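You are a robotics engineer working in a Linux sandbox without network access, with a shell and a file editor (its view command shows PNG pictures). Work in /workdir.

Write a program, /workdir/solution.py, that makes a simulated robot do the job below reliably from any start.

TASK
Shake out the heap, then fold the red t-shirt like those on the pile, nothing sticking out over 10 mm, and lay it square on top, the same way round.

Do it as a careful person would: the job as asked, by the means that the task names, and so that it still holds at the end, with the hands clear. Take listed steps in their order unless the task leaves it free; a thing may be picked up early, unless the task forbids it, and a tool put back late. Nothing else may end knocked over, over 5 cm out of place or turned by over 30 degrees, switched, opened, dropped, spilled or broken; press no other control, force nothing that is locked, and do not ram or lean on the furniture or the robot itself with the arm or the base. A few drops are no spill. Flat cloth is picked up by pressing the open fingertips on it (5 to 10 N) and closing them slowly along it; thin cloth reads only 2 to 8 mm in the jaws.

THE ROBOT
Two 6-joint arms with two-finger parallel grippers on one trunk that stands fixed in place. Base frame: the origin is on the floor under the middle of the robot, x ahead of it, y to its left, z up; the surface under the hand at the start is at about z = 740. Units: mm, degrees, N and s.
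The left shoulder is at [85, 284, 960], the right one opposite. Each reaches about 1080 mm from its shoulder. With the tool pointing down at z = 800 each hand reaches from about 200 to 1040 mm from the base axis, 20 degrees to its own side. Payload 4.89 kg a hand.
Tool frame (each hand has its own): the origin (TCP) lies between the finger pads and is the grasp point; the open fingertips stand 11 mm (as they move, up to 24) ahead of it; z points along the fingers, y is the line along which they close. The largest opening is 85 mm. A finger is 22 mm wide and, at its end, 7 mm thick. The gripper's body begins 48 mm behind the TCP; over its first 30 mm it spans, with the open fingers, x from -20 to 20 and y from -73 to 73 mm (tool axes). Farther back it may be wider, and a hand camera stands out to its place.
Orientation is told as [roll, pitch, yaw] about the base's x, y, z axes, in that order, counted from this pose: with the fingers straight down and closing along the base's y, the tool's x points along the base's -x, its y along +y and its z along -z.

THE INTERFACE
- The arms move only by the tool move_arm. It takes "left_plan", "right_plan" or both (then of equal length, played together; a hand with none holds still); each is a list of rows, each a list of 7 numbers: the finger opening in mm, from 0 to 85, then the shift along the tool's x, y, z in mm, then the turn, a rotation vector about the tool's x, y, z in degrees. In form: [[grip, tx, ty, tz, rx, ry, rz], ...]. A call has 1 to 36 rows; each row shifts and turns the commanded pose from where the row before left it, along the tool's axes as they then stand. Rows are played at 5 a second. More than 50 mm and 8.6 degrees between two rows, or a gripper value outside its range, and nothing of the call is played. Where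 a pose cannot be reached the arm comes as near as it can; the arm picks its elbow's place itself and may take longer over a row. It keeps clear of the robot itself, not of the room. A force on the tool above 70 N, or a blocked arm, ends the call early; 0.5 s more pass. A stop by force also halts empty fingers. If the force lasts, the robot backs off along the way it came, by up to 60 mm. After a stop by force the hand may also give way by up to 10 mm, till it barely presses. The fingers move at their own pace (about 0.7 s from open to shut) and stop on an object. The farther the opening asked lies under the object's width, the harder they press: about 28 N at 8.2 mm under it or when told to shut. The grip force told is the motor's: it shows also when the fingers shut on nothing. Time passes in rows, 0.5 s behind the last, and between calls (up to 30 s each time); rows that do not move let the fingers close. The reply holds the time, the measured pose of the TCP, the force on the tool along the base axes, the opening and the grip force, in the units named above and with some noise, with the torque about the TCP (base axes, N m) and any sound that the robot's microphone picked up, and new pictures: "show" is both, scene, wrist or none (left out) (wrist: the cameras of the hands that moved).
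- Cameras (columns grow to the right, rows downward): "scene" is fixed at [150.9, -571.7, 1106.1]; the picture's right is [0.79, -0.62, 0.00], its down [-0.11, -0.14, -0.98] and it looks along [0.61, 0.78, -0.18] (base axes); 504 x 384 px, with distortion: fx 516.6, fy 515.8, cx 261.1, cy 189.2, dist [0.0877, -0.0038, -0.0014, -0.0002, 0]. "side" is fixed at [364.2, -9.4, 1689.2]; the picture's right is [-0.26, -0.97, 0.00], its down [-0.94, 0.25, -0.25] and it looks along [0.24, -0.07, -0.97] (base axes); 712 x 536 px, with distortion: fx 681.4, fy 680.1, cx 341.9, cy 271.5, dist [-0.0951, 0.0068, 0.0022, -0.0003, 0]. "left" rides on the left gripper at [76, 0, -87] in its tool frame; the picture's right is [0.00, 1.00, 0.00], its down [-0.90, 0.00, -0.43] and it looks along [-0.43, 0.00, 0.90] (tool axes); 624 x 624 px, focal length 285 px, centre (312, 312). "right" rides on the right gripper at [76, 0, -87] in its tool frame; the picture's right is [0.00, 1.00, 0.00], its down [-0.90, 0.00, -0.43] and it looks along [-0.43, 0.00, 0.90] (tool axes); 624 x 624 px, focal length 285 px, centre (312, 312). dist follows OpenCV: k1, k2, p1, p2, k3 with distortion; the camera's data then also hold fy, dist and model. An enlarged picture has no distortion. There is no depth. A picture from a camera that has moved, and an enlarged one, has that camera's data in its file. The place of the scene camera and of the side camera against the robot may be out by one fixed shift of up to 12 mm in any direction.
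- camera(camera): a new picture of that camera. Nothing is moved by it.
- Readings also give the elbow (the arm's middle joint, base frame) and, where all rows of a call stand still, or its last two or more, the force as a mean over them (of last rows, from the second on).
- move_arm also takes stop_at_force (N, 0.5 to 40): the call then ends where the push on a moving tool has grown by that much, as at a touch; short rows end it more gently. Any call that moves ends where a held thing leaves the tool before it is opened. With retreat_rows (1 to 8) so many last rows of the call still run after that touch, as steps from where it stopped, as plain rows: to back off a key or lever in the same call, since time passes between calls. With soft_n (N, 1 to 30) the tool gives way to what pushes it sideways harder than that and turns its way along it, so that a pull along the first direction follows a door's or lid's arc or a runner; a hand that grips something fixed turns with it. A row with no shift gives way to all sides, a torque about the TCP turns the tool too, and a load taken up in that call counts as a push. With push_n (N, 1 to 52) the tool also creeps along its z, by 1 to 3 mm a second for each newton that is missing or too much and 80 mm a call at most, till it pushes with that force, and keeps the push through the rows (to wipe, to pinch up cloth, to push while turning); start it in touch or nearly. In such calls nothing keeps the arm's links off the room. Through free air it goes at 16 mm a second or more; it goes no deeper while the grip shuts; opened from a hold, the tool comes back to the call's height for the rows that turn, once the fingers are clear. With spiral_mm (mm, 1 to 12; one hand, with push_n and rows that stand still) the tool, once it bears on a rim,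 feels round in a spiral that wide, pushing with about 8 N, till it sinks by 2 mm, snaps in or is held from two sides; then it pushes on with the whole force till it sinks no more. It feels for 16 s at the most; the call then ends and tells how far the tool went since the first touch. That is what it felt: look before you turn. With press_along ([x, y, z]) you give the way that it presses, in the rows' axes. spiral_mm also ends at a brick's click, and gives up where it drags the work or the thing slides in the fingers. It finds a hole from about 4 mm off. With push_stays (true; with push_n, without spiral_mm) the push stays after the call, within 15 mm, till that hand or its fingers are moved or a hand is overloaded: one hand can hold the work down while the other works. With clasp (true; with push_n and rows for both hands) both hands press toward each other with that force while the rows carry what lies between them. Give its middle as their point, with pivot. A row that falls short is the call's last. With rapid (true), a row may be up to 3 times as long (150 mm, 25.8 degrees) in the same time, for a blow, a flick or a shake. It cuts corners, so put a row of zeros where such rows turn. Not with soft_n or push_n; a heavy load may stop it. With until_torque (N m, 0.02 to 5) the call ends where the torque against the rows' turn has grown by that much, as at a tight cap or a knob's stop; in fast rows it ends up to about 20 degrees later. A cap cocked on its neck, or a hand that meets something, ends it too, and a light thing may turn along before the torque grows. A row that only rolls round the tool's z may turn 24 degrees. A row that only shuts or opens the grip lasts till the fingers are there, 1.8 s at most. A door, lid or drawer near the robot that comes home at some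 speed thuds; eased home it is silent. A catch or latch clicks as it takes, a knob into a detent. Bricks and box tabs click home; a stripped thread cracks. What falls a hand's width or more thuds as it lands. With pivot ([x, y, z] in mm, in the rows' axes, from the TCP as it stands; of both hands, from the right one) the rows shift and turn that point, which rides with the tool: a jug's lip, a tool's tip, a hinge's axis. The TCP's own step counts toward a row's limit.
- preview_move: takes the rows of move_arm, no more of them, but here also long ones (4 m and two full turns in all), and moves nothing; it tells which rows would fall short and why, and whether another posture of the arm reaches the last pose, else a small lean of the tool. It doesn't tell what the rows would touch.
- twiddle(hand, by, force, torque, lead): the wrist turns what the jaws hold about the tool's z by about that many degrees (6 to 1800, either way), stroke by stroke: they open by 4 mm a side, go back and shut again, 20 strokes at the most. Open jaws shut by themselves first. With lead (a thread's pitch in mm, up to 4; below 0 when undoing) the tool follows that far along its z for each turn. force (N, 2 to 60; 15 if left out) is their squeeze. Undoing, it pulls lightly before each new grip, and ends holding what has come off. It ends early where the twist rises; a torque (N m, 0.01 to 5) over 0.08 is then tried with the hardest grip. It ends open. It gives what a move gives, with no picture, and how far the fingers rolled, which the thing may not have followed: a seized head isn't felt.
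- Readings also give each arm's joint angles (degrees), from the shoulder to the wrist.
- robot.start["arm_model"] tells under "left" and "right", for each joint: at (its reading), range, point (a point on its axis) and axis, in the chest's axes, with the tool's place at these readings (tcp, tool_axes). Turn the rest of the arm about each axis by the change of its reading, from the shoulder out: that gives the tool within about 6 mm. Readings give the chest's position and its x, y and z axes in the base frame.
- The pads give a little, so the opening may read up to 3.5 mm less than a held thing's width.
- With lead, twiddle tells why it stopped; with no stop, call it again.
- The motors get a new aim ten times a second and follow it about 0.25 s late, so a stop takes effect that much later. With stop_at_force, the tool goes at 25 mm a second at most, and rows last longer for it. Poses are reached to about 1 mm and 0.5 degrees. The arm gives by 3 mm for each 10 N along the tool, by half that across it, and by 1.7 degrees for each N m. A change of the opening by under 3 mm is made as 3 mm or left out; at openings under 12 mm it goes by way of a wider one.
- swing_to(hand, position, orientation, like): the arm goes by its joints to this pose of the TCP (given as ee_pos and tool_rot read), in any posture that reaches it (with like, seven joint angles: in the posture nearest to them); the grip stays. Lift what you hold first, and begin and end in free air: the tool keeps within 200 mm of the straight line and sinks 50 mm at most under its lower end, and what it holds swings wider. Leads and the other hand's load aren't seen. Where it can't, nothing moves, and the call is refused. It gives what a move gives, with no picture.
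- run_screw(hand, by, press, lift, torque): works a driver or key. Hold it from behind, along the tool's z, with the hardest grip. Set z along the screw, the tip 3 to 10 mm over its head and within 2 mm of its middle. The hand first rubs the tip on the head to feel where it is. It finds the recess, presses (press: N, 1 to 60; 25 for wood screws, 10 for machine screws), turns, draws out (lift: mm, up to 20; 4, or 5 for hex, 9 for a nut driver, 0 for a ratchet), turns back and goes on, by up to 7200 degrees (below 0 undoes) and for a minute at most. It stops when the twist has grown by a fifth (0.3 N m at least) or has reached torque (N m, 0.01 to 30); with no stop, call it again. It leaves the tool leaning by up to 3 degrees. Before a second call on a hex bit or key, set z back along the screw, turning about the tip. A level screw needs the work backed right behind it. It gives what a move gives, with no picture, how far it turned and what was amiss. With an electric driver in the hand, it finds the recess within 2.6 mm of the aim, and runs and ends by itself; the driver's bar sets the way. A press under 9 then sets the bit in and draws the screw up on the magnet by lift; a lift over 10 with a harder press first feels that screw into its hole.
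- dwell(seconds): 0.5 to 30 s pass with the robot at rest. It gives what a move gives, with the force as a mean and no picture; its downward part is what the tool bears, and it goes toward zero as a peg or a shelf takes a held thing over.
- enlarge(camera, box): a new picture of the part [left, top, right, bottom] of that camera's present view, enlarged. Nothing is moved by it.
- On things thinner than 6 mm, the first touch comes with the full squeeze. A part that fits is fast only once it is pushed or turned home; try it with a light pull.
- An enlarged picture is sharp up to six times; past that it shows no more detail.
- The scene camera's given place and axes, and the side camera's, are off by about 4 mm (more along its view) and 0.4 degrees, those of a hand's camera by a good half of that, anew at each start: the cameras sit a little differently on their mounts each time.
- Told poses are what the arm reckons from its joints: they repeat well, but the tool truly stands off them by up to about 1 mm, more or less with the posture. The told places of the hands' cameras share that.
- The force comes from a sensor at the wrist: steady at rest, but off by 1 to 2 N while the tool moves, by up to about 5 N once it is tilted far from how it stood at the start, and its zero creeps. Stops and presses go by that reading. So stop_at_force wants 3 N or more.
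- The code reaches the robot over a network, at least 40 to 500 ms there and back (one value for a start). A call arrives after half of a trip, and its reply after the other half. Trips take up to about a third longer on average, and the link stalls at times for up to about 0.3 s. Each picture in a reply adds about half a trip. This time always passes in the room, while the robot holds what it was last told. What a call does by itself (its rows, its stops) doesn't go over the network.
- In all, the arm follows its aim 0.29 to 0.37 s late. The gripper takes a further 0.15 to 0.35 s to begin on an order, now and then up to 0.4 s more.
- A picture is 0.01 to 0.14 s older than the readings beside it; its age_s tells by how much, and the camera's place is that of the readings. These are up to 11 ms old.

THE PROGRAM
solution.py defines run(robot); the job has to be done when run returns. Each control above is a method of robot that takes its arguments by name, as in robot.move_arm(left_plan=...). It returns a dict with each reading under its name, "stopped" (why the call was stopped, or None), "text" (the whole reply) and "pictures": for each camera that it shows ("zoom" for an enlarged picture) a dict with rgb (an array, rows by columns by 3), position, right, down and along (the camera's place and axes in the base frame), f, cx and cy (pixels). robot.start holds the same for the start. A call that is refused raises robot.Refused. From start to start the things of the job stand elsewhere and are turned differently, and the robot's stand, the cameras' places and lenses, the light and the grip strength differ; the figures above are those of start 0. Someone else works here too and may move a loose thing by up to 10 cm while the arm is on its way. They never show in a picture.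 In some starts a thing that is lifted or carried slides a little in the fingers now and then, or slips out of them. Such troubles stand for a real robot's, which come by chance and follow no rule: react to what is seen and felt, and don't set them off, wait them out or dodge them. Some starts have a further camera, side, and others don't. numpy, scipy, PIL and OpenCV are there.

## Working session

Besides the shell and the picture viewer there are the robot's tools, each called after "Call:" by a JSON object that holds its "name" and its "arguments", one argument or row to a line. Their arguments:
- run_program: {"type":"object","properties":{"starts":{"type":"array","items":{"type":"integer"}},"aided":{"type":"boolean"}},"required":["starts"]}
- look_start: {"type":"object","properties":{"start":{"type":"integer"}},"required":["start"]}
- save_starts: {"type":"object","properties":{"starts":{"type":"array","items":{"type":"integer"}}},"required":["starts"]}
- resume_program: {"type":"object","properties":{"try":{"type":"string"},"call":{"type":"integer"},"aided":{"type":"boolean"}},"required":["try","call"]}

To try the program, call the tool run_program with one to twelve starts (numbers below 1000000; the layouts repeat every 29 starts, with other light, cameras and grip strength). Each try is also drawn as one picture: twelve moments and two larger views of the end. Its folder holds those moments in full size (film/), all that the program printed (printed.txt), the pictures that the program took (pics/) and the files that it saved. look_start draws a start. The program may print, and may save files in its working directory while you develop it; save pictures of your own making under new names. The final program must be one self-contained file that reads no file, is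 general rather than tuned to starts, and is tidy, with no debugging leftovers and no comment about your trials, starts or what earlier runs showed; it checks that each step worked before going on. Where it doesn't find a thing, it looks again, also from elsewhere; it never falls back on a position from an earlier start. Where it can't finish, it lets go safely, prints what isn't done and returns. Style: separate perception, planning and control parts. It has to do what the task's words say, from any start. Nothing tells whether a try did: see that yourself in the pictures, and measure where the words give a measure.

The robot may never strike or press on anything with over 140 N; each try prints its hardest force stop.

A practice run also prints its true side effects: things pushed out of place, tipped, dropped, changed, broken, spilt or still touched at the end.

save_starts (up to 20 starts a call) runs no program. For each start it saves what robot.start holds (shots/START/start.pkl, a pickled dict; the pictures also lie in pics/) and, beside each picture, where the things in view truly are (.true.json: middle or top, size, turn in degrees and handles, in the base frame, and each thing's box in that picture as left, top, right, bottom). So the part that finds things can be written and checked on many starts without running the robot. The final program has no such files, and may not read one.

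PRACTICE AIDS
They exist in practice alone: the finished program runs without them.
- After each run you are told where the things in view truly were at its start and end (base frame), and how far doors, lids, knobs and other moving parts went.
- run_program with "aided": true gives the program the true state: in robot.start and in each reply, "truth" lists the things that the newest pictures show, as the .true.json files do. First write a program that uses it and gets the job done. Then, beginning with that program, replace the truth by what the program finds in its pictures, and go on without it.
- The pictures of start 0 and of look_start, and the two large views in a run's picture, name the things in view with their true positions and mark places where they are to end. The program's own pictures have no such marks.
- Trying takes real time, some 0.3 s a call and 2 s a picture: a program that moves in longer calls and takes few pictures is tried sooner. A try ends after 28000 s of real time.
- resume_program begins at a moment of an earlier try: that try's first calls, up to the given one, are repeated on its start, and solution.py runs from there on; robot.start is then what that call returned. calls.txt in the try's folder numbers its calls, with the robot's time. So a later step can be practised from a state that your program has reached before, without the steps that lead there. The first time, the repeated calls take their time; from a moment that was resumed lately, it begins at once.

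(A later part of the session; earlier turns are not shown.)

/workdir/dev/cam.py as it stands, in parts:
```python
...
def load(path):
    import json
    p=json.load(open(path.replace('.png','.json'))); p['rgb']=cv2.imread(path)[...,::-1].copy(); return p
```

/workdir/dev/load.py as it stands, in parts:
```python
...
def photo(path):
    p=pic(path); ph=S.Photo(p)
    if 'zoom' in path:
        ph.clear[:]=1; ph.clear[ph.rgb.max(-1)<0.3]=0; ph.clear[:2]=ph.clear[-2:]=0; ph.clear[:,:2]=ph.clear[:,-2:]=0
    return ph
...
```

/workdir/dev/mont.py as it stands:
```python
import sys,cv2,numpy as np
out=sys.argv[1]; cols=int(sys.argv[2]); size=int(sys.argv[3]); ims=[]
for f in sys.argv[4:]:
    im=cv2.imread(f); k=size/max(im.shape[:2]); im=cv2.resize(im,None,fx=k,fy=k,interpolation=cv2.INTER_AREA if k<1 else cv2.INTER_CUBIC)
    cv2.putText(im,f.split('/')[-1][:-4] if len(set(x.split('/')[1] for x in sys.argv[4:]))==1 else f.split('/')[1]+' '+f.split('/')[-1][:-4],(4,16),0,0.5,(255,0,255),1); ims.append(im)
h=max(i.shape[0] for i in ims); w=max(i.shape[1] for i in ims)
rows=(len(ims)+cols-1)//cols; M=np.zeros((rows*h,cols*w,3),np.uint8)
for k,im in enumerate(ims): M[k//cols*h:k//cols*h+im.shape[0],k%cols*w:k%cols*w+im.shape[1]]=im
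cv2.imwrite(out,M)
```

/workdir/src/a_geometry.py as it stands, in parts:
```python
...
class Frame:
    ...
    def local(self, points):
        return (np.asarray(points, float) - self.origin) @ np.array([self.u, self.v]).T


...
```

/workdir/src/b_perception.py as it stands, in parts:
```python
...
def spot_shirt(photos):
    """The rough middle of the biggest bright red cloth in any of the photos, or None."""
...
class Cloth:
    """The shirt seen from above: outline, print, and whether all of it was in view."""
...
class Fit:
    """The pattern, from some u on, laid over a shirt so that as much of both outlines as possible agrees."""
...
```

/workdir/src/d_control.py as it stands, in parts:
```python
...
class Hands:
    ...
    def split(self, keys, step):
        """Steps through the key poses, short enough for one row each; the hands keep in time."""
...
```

```bash
cd /workdir; python3 dev/mont.py dev/a.png 6 320 runs/017_start{0,4,9}/v0[4-9].png runs/017_start0/v1*.png;  python3 dev/mont.py dev/b.png 6 320 runs/017_start21/v*.png; grep -v "^  move" runs/017_start21/log.txt | cut -c1-150; grep -c SLIPPED runs/017*/log.txt
```

```text
PILE [ 595. -227.] -11.4 190 173 781
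LOOK 1 area 30264.0 print None
SPREAD 1  (['left'], Frame(origin=array([784.,  64.]), angle=0))
LOOK 2 area 47294.0 print None
SPREAD 2 opposed (['left', 'right'], Frame(origin=array([400., 112.]), angle=180))
LOOK 3 area 46514.0 print None
SPREAD 1  (['left'], Frame(origin=array([784.,  64.]), angle=0))
LOOK 4 area 51008.0 print None
SPREAD 1  (['left'], Frame(origin=array([784.,  64.]), angle=0))
LOOK 5 area 50451.0 print None
SPREAD 2 opposed (['left', 'right'], Frame(origin=array([400., 112.]), angle=180))
LOOK 6 area 87086.0 print None
SPREAD 1  (['left'], Frame(origin=array([784.,  64.]), angle=0))
LOOK 7 area 44123.0 print None
SPREAD 1  (['left'], Frame(origin=array([784.,  64.]), angle=0))
LOOK 8 area 46384.0 print None
SPREAD 2 opposed (['left', 'right'], Frame(origin=array([400., 112.]), angle=180))
LOOK 9 area 75056.0 print None
SPREAD 1  (['left'], Frame(origin=array([784.,  64.]), angle=0))
LOOK 10 area 55406.0 print None
SPREAD 2 opposed (['left', 'right'], Frame(origin=array([400., 112.]), angle=180))
LOOK 11 area 79698.0 print None
SPREAD 2  (['left', 'right'], Frame(origin=array([704.,  48.]), angle=-10))
LOOK 12 area 115370.0 print None
LOOK 13 area 89485.0 print None
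LOOK 14 area 67984.0 print None
PILE [ 595. -227.] -11.4 190 173 781
LOOK 15 area 35315.0 print [571.13165873  68.57947163]
LOOK 16 area 34526.0 print [ 539.64155432 -210.29777954]
runs/017_start0/log.txt:0
runs/017_start21/log.txt:0
runs/017_start4/log.txt:0
runs/017_start9/log.txt:0[ WARN:0@0.096] global loadsave.cpp:275 findDecoder imread_('runs/017_start0/v1*.png'): can't open/read file: check file path/integrity
Traceback (most recent call last):
  File "/workdir/dev/mont.py", line 4, in <module>
    im=cv2.imread(f); k=size/max(im.shape[:2]); im=cv2.resize(im,None,fx=k,fy=k,interpolation=cv2.INTER_AREA if k<1 else cv2.INTER_CUBIC)
                                 ^^^^^^^^
AttributeError: 'NoneType' object has no attribute 'shape'
```

View /workdir/dev/a.png

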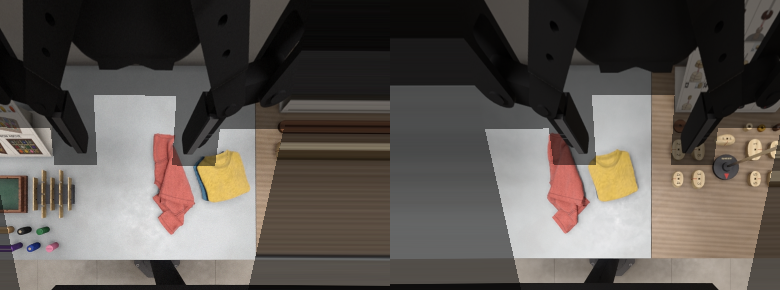

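View /workdir/dev/b.png

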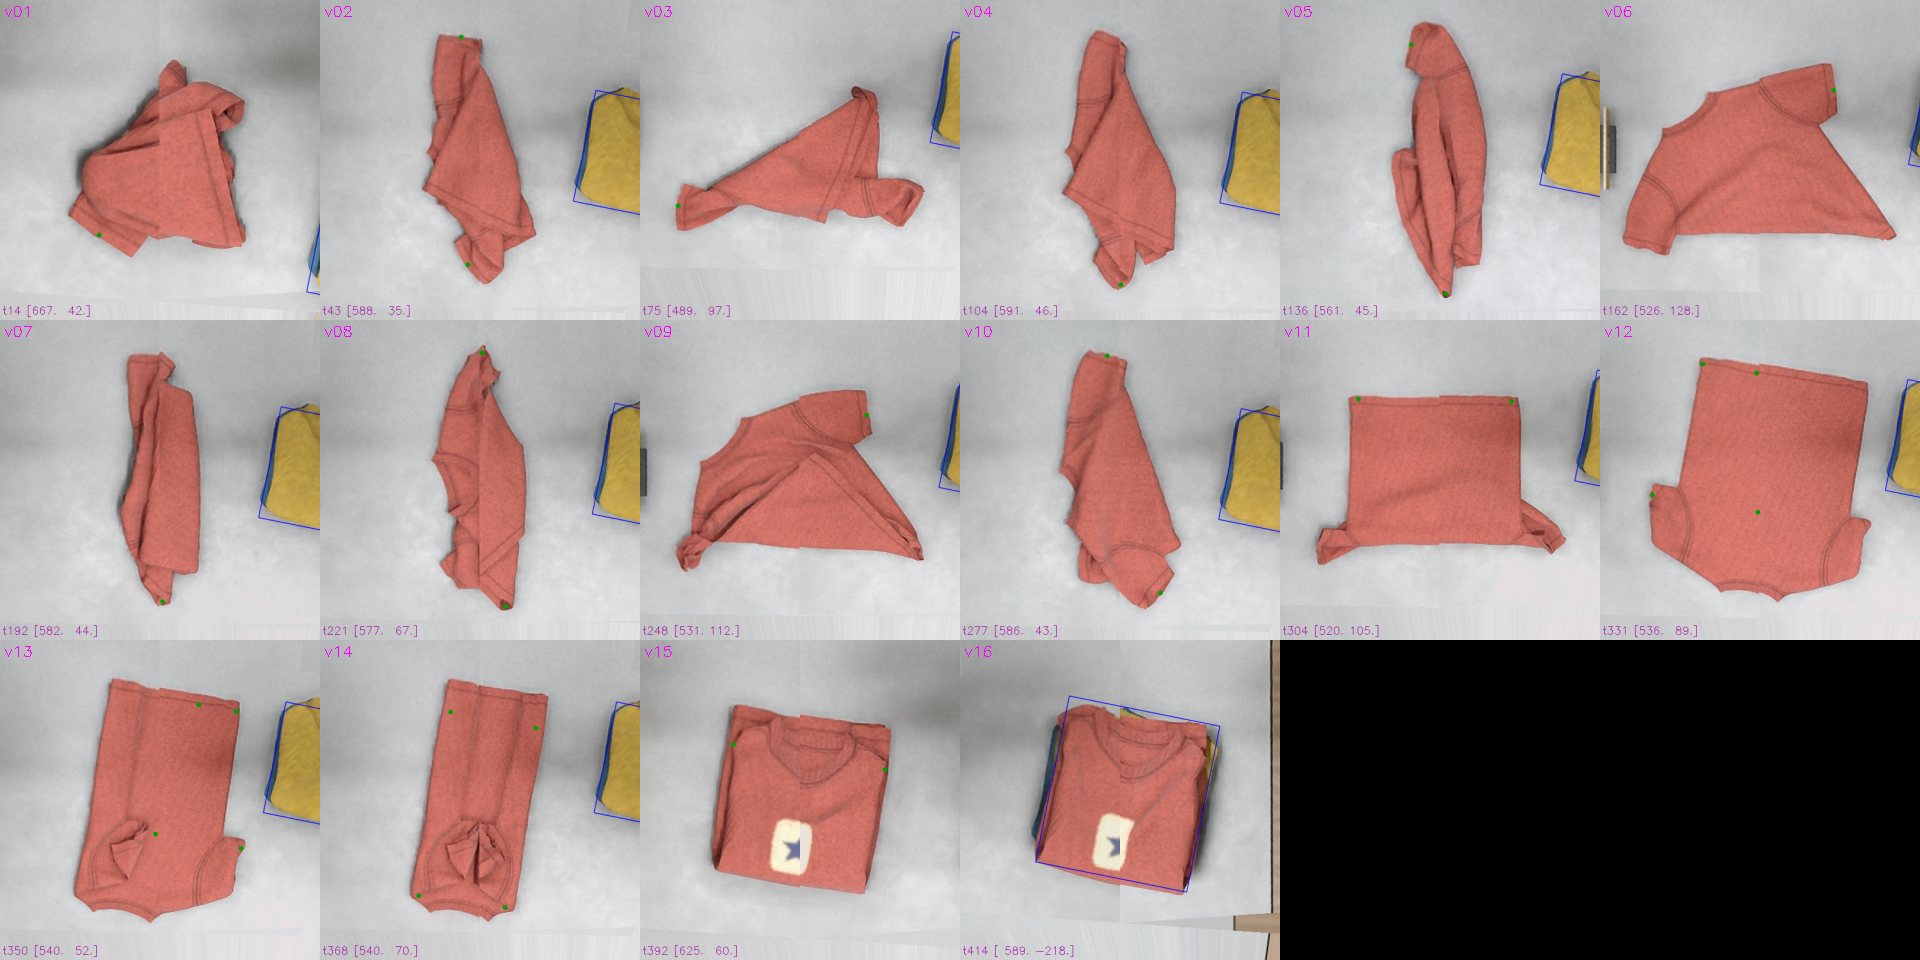

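```bash
cd /workdir; python3 dev/mont.py dev/a.png 7 280 runs/017_start0/v0[2-8].png runs/017_start9/v0[2-7].png runs/017_start9/v07.png runs/017_start4/v0[2-6].png; ls runs/017_start{0,4,9}/v*; ls runs/017_start21/film;  python3 dev/mont.py dev/b.png 3 620 $(ls runs/017_start21/pics/*.png | tail -2)  $(ls runs/017_start21/film/*.png | tail -1); tail -6 runs/017_start4/log.txt;  tail -6 runs/017_start9/log.txt; tail -16 runs/017_start21/log.txt
```

```text
runs/017_start0/v01.png
runs/017_start0/v02.png
runs/017_start0/v03.png
runs/017_start0/v04.png
runs/017_start0/v05.png
runs/017_start0/v06.png
runs/017_start0/v07.png
runs/017_start0/v08.png
runs/017_start4/v01.png
runs/017_start4/v02.png
runs/017_start4/v03.png
runs/017_start4/v04.png
runs/017_start4/v05.png
runs/017_start9/v01.png
runs/017_start9/v02.png
runs/017_start9/v03.png
runs/017_start9/v04.png
runs/017_start9/v05.png
runs/017_start9/v06.png
00_0s.png
01_43s.png
02_85s.png
03_121s.png
04_168s.png
05_209s.png
06_262s.png
07_288s.png
08_315s.png
09_341s.png
10_378s.png
11_415s.png
LOOK 5 area 89942.0 print None
  move 9 t 118.9 real 7  l [346, 134, 824] 0 [0, 0] e1 w32.0 [0.5, 0.0, -0.2] r [479, -400, 1121] 0 [0, 0] e1 w85.3 [-0.3, 0.1, -0.4]
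  move 3 t 120.4 real 5  l [346, 133, 746] 0 [0, 0] e1 w32.0 [-0.2, -0.1, 0.7]
  move 4 push_n t 122.0 real 11  l [347, 132, 743] -1 [0, 0] e3 w32.0 [-0.7, 0.4, 6.2]
  move 1 t 123.5 real 14  l [347, 132, 743] -1 [0, 0] e1 w0.7 [-0.5, -1.8, 7.3]
  move 4 t 125.7 real 18  l [347, 133, 820] 0 [0, 0] e3 w25.6 [-0.1, 0.2, -0.6]
LOOK 6 area 69043.0 print None
  move 11 t 143.6 real 7  l [717, 68, 824] 0 [0, 0] e1 w32.4 [-0.1, -0.1, 1.0] r [445, 63, 825] 0 [0, 0] e1 w32.0 [-0.4, 0.1, -0.3]
  move 3 t 145.5 real 6  r [445, 64, 745] 1 [0, 0] e0 w32.0 [-0.4, 0.7, 0.7] l [718, 69, 746] 0 [0, 0] e1 w32.4 [0.2, 0.6, 1.3]
  move 4 push_n t 147.2 real 12  r [445, 64, 743] 0 [0, 0] e2 w32.4 [0.4, 0.6, 6.3] l [718, 69, 745] 0 [0, 0] e1 w32.4 [-0.5, 0.0, 5.5]
  move 1 t 148.8 real 17  r [445, 64, 744] 0 [0, 0] e1 w1.6 [-0.5, 1.1, 8.9] l [718, 68, 745] 0 [0, 0] e1 w0.0 [-0.6, -0.1, 7.6]
  move 5 t 152.0 real 30  r [445, 64, 820] 0 [0, 0] e3 w25.6 [-0.5, 0.4, -0.6] l [717, 69, 821] 0 [0, 0] e4 w25.9 [-0.6, 0.2, 0.1]
  move 1 t 378.2 real 30  l [379, 172, 744] -99 [0, 0] e2 w2.3 [-0.2, -0.8, 8.6] r [358, 27, 744] 80 [0, 0] e1 w2.3 [-0.4, 0.8, 7.5]
  move 15 t 382.4 real 65  l [688, 121, 764] -99 [34, -6] e4 w2.3 [-0.6, 0.0, -1.6] r [661, -26, 762] 80 [35, -6] e7 w2.3 [0.8, 1.2, 0.2]
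  move 4 t 384.5 real 25  l [705, 118, 839] -99 [34, -6] e1 w30.4 [0.3, 0.5, -2.7] r [678, -28, 837] 80 [35, -6] e1 w30.4 [0.1, 0.5, -0.6]
  move 15 t 388.5 real 6  l [648, -104, 961] 0 [0, 9] e1 w85.1 [0.3, 0.3, 0.3] r [649, -350, 961] 0 [0, -9] e1 w85.1 [0.5, 0.5, -0.5]
PILE [ 595. -227.] -11.4 190 173 781
  move 9 t 392.3 real 6  l [681, 183, 959] 0 [0, 9] e2 w85.1 [0.4, -0.5, 0.3] r [681, -63, 959] 0 [0, -9] e2 w85.1 [-0.4, -0.1, 0.0]
LOOK 15 area 35315.0 print [571.13165873  68.57947163]
  move 5 t 395.2 real 5  l [687, 133, 832] -9 [3, 16] e1 w46.0 [0.8, -0.2, 0.4] r [659, -37, 832] -9 [-3, -16] e1 w46.0 [0.5, -0.8, 0.3]
  move 3 t 397.0 real 6  l [687, 134, 759] -9 [3, 16] e1 w46.0 [0.6, -0.1, 0.7] r [659, -36, 759] -9 [-3, -16] e0 w46.0 [0.7, 0.4, 0.0]
  move 4 push_n t 398.6 real 22  l [687, 131, 750] -9 [3, 16] e10 w46.0 [0.5, 0.4, 1.1] r [660, -34, 748] -9 [-3, -16] e10 w46.0 [0.3, 0.3, -0.3]
  move 10 push_n t 401.5 real 36  l [687, 130, 745] -9 [3, 16] e4 w46.0 [0.6, 0.9, 5.6] r [660, -33, 745] -9 [-3, -15] e4 w46.4 [-1.6, -1.9, 6.6]
  move 1 t 403.4 real 38  l [687, 127, 747] -9 [2, 17] e3 w4.9 [-0.2, -5.8, 9.3] r [660, -31, 746] -10 [-3, -16] e3 w3.4 [2.3, 3.7, 7.8]
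  move 25 t 409.5 real 112  l [655, -170, 792] -11 [7, 34] e7 w4.9 [0.2, 0.4, 3.1] r [629, -303, 796] -11 [-7, -34] e3 w3.4 [0.6, 0.4, 0.1]
  move 5 t 412.3 real 39  l [659, -154, 866] -11 [7, 34] e1 w33.4 [0.7, 0.8, 0.5] r [625, -320, 871] -11 [-7, -34] e1 w34.6 [1.0, -0.4, -0.3]
  move 6 t 414.4 real 5  l [648, -104, 961] 0 [0, 9] e1 w85.1 [0.6, -0.1, -0.3] r [648, -350, 960] 0 [0, -9] e1 w85.1 [0.1, -0.1, -0.6]
LOOK 16 area 34526.0 print [ 539.64155432 -210.29777954][ WARN:0@0.141] global loadsave.cpp:275 findDecoder imread_('runs/017_start9/v07.png'): can't open/read file: check file path/integrity
Traceback (most recent call last):
  File "/workdir/dev/mont.py", line 4, in <module>
    im=cv2.imread(f); k=size/max(im.shape[:2]); im=cv2.resize(im,None,fx=k,fy=k,interpolation=cv2.INTER_AREA if k<1 else cv2.INTER_CUBIC)
                                 ^^^^^^^^
AttributeError: 'NoneType' object has no attribute 'shape'
```

View /workdir/dev/a.png

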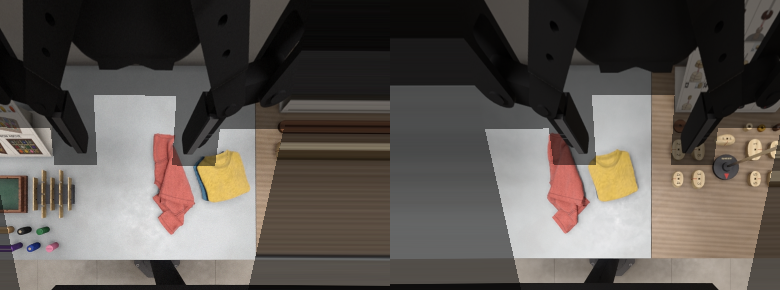

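View /workdir/dev/b.png

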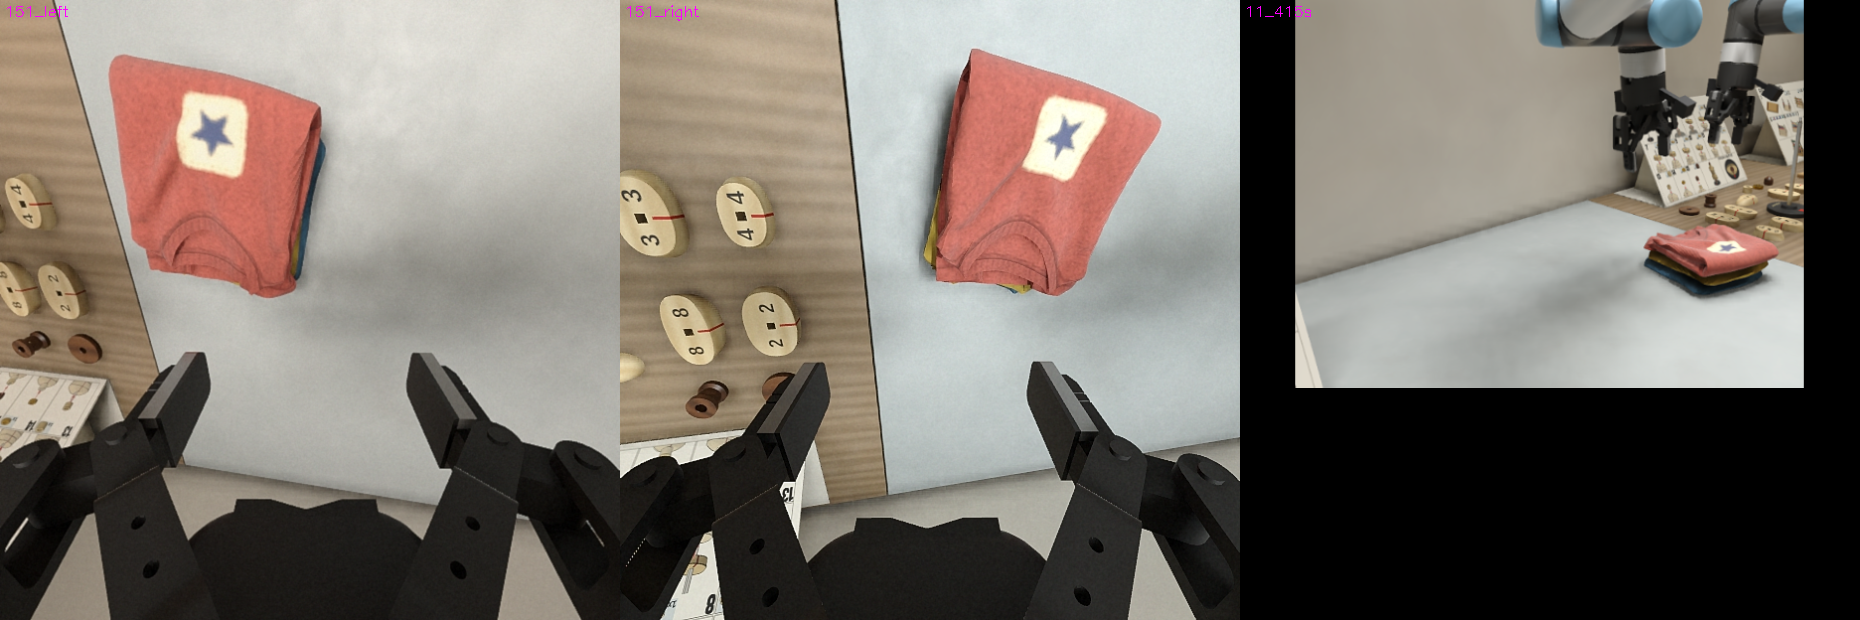

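```bash
cd /workdir; cat > dev/mont.py <<'E'
import sys,cv2,numpy as np,os
out,cols,size=sys.argv[1],int(sys.argv[2]),int(sys.argv[3]); ims=[]
fs=[f for f in sys.argv[4:] if os.path.exists(f)]; many=len({f.split('/')[1] for f in fs})>1
for f in fs:
    im=cv2.imread(f); k=size/max(im.shape[:2]); im=cv2.resize(im,None,fx=k,fy=k,interpolation=cv2.INTER_AREA if k<1 else cv2.INTER_CUBIC)
    cv2.putText(im,(f.split('/')[1].replace('start','')+' ' if many else '')+os.path.basename(f)[:-4],(3,14),0,0.5,(255,0,255),1); ims.append(im)
h=max(i.shape[0] for i in ims); w=max(i.shape[1] for i in ims); M=np.zeros(((len(ims)+cols-1)//cols*h,min(cols,len(ims))*w,3),'u1')
for k,im in enumerate(ims): M[k//cols*h:k//cols*h+im.shape[0],k%cols*w:k%cols*w+im.shape[1]]=im
cv2.imwrite(out,M)
E
python3 dev/mont.py dev/a.png 6 320 runs/017_start0/v0[3-8].png runs/017_start9/v0[2-7].png runs/017_start0/v02.png runs/017_start4/v0[2-6].png; grep -A1 push_n runs/017_start*/log.txt | grep "move 1 " | sed 's/.*start\([0-9]*\).log.txt/\1/' | grep -o "^[0-9]*\| w[0-9.]*" | tr '\n' ' '
```

```text
0  w2.4 0  w2.8  w2.0 0  w2.4  w2.0 0  w2.8  w2.4 0  w2.4 0  w2.0 0  w2.0  w2.4 21  w2.3 21  w2.3  w2.3 21  w2.3 21  w2.3 21  w2.3  w1.9 21  w1.5 21  w2.7 21  w2.3  w1.5 21  w1.5 21  w1.9  w1.9 21  w2.3  w1.9 21  w2.7  w2.3 21  w3.0  w2.3 21  w2.3  w2.3 21  w4.9  w3.4 4  w2.2 4  w2.5  w1.4 4  w2.2  w2.5 4  w2.5  w2.5 4  w0.7 9  w2.3 9  w2.3  w1.6 9  w2.3  w2.3 9  w2.9  w2.3 9  w2.0  w2.3 9  w1.6  w0.0 
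```

View /workdir/dev/a.png

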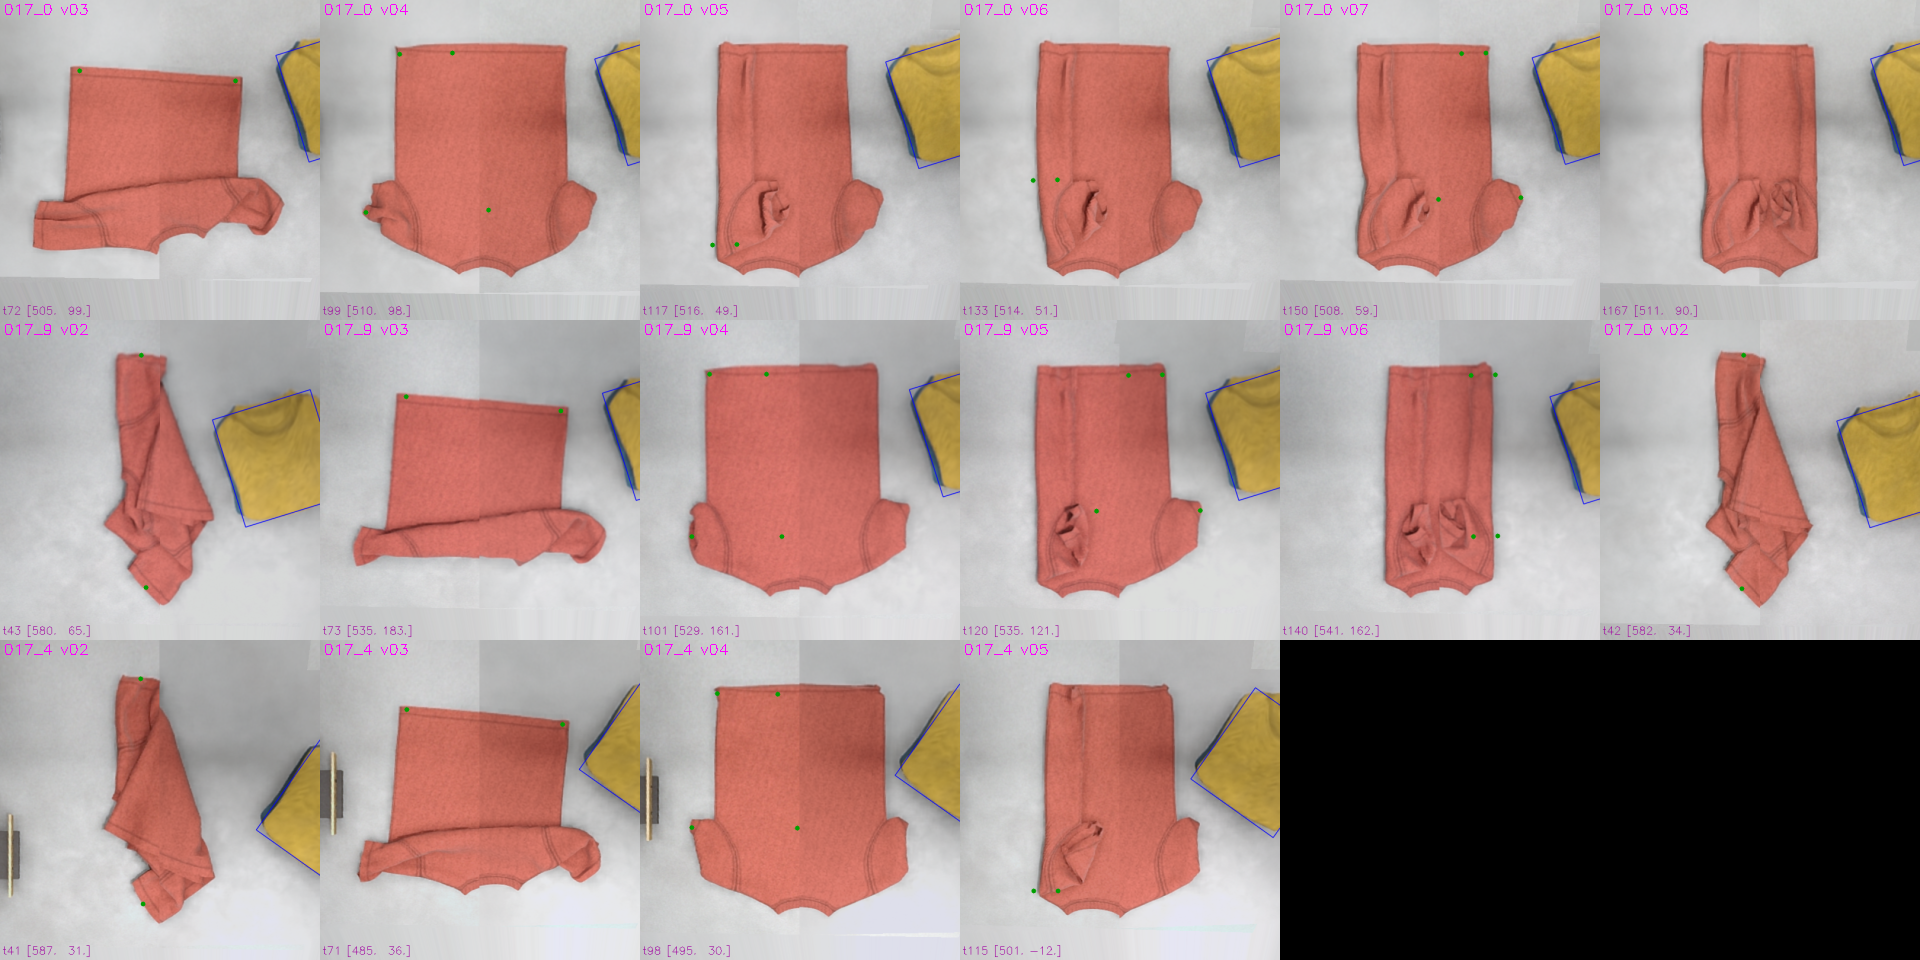

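```bash
cd /workdir; cat >> dev/load.py <<'E'
def looks(run):
    """pairs of pictures taken with open jaws from lookouts, in order"""
    out=[]
    for f in sorted(glob.glob(f'/workdir/runs/{run}/pics/*_left.json')):
        g=f.replace('_left','_right')
        try: a,b=json.load(open(f)),json.load(open(g))
        except FileNotFoundError: continue
        if abs(a['position'][2]-b['position'][2])<3 and a['position'][2]>1050 and abs(a['position'][1]-b['position'][1])<300: out.append([f[:-5]+'.png',g[:-5]+'.png'])
    return out
def cloth_of(pair,z=744):
    ph=[photo(f) for f in pair]; return S.Cloth(ph,S.spot_shirt(ph),z)
E
cat > dev/t13.py <<'E'
import sys,time; sys.path.insert(0,'dev')
from load import *
np.set_printoptions(precision=0,suppress=True,linewidth=200)
for run,k,ks in (('017_start0',-5,(-4,-1)),('017_start9',-3,(-2,-1)),('017_start4',-2,(-1,)),('017_start21',-6,(-5,-4))):
    L=looks(run); fr=S.Fit(cloth_of(L[k])).frame
    for j in (k,)+ks:
        cl=cloth_of(L[j],746); P=fr.local(cl.outline); print(run,j,'u',round(P[:,0].min()),round(P[:,0].max()))
        for s in (1,-1): print('    ',np.array([(s*P[abs(P[:,0]-u)<4,1]).max() for u in (25,45,70,100,130,160,200,240,280,320,360)]))
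E
python3 dev/t13.py; grep -A9 "LOOK 4" runs/017_start9/log.txt | cut -c1-170; python3 dev/mont.py dev/a.png 4 480 $(ls runs/017_start9/pics/*scene.png | tail -12 | head -8)
```

```text
017_start0 -5 u -10 382
     [108. 150. 179. 207. 191. 162. 150. 149. 147. 146. 145.]
     [124. 154. 180. 186. 188. 144. 142. 142. 142. 142. 143.]
017_start0 -4 u -4 390
     [102. 103. 103. 100.  99.  98.  97.  96.  96.  95.  93.]
     [103. 138. 169. 179. 184. 139. 131. 130. 129. 127. 127.]
017_start0 -1 u -10 386
     [102. 103. 103. 100.  95.  95.  97.  97.  96.  95.  92.]
     [ 98.  99. 100.  99.  99.  99. 100. 101.  99.  99.  98.]
017_start9 -3 u -5 383
     [100. 158. 177. 178. 175. 150. 148. 149. 149. 150. 148.]
     [119. 156. 191. 191. 196. 146. 144. 143. 142. 141. 142.]
017_start9 -2 u 0 389
     [91. 91. 91. 92. 91. 92. 92. 93. 93. 92. 90.]
     [ 99. 139. 177. 185. 188. 173. 134. 132. 130. 128. 128.]
017_start9 -1 u 5 395
     [82. 86. 86. 86. 85. 84. 84. 83. 83. 81. 79.]
     [ 94. 101. 101. 101.  99.  97.  99. 100. 101. 101.  98.]
017_start4 -2 u -5 383
     [ 96. 154. 176. 184. 192. 155. 150. 150. 150. 148. 148.]
     [124. 164. 185. 182. 181. 173. 145. 143. 143. 142. 142.]
017_start4 -1 u -2 390
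     [ 92. 102. 100.  98.  94.  93.  93.  94.  94.  92.  90.]
     [106. 146. 178. 176. 174. 172. 136. 133. 133. 131. 131.]
017_start21 -6 u -5 385
     [108. 159. 181. 188. 191. 190. 146. 145. 145. 145. 145.]
     [117. 161. 180. 181. 180. 148. 144. 144. 144. 144. 144.]
017_start21 -5 u -2 393
     [94. 96. 95. 94. 92. 92. 92. 94. 95. 94. 93.]
     [100. 144. 173. 174. 173. 172. 135. 134. 134. 133. 133.]
017_start21 -4 u 1 394
     [86. 87. 87. 86. 84. 84. 85. 86. 86. 85. 84.]
     [92. 93. 93. 93. 92. 91. 91. 93. 95. 96. 94.]
LOOK 4 area 114503.0 print None
  move 14 t 106.6 real 8  l [707, 312, 825] 0 [0, 0] e1 w31.7 [-0.2, 0.5, 0.3] r [433, 344, 824] 0 [0, 0] e1 w32.0 [-0.2, 0.2, -0.3]
  move 3 t 108.3 real 6  r [433, 343, 746] 0 [0, 0] e1 w32.0 [-0.2, 0.5, 0.4] l [706, 313, 745] 1 [0, 0] e1 w31.7 [0.1, 0.0, 0.1]
  move 4 push_n t 109.9 real 14  r [433, 343, 743] 0 [0, 0] e3 w32.0 [0.3, 0.0, 7.9] l [707, 313, 742] 1 [0, 0] e3 w31.7 [-2.0, 0.4, 6.6]
  move 1 t 111.7 real 17  r [434, 343, 744] 0 [-1, 0] e1 w2.9 [-0.3, -0.8, 7.2] l [708, 312, 743] 1 [0, 0] e1 w2.3 [0.0, -1.4, 9.0]
  move 12 t 115.0 real 31  r [433, 191, 754] 0 [0, -35] e4 w2.9 [0.5, 0.7, -1.1] l [706, 217, 754] 0 [0, -35] e4 w2.3 [-1.0, 0.7, 1.7]
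  move 5 t 117.6 real 18  r [433, 174, 828] 0 [0, -35] e1 w25.6 [-0.1, 0.3, -1.9] l [706, 200, 828] 0 [0, -35] e1 w26.5 [-1.7, 1.0, 0.7]
  move 9 t 120.3 real 6  l [574, 303, 1080] 0 [0, 3] e1 w84.8 [0.0, -0.1, 0.2] r [575, 36, 1079] 0 [0, -4] e1 w85.1 [-0.7, 0.3, -0.4]
LOOK 5 area 88769.0 print None
  move 14 t 125.1 real 8  l [482, -14, 824] 0 [0, 0] e1 w32.0 [-0.5, 0.1, -0.2] r [712, 49, 824] 1 [0, 0] e1 w31.7 [-0.5, 0.0, 0.1]
```

View /workdir/dev/a.png

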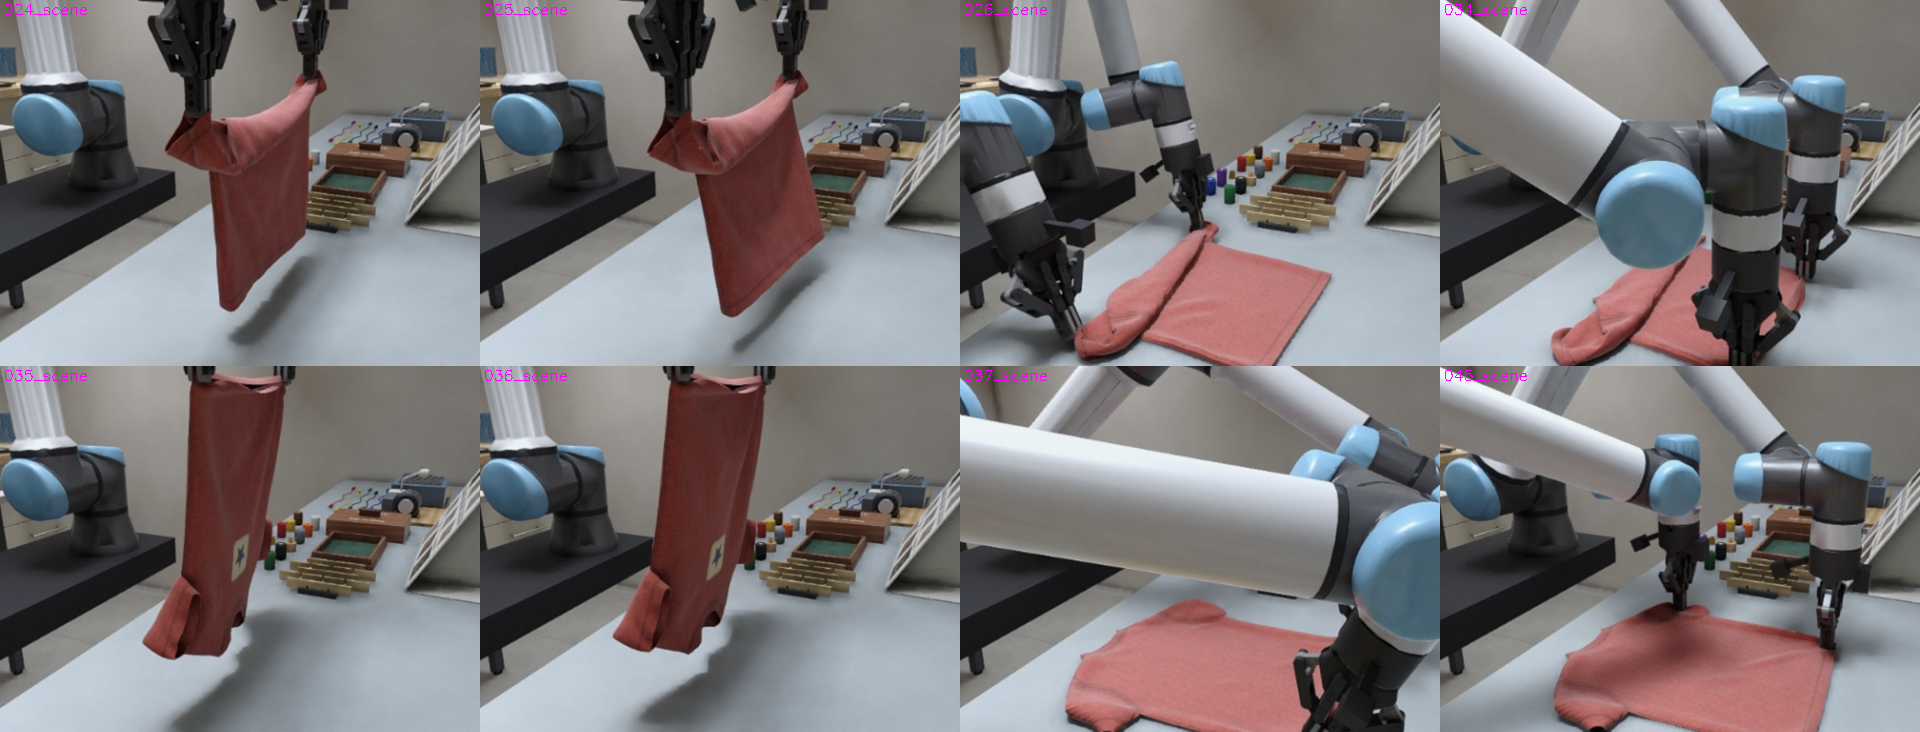

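```bash
cd /workdir; cat > dev/t13.py <<'E'
import sys,time; sys.path.insert(0,'dev')
from load import *
np.set_printoptions(precision=0,suppress=True,linewidth=200)
for run,k in (('017_start0',-5),('017_start9',-3),('017_start4',-2),('017_start21',-6),('016_start22',-1)):
    cl=cloth_of(looks(run)[k],743); fr=S.Fit(cl).frame; P=fr.local(cl.outline); top=P[P[:,0]<130]
    tips=[top[(s*top[:,1]>20)&(s*top[:,1]<80)] for s in (1,-1)]; tips=np.array([t[t[:,0].argmin()] for t in tips]); o=np.array([tips[:,0].mean(),tips[:,1].mean()])
    P=P-o; top=top-o; print(run,'o',o,'tips',(tips-o).ravel())
    print('   top',np.array([np.mean([top[abs(top[:,1]-s*v)<2,0].min() for s in (1,-1)]) for v in (0,15,27,38,49,58,66,90,121,142,160,172)]))
    print('   side',np.array([[(s*P[abs(P[:,0]-u)<4,1]).max() for u in (190,240,300,360)] for s in (1,-1)]).ravel(),'hem',np.array([P[abs(P[:,1]-v)<3,0].max() for v in (-125,-60,0,60,125)]))
E
python3 dev/t13.py
```

```text
017_start0 o [-7.  2.] tips [  4.  45.  -4. -45.]
   top [13. 11.  8.  2.  2.  8. 13. 23. 36. 47. 59. 68.]
   side [151. 149. 147. 143. 145. 144. 144. 146.] hem [385. 390. 391. 392. 387.]
017_start9 o [-5. -6.] tips [  1.  47.  -1. -47.]
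   top [12. 10.  8.  4.  0.  8. 13. 23. 37. 46. 54. 61.]
   side [156. 155. 156. 156. 139. 138. 136. 136.] hem [389. 388. 388. 388. 386.]
017_start4 o [-4. -3.] tips [  2.  45.  -2. -45.]
   top [11. 10.  6.  2.  1.  7. 12. 23. 35. 44. 51. 58.]
   side [154. 153. 153. 153. 143. 142. 141. 140.] hem [387. 386. 388. 387. 383.]
017_start21 o [-4. -3.] tips [  1.  47.  -1. -47.]
   top [10.  9.  7.  3.  0.  8. 12. 22. 36. 44. 52. 58.]
   side [149. 149. 148. 149. 144. 142. 142. 142.] hem [389. 390. 390. 390. 387.]
016_start22 o [-6.  1.] tips [ -2.  45.   2. -45.]
   top [13. 12.  9.  4.  1.  8. 13. 24. 37. 45. 60. 76.]
   side [142. 143. 144. 147. 152. 149. 147. 144.] hem [395. 394. 392. 390. 389.]
```

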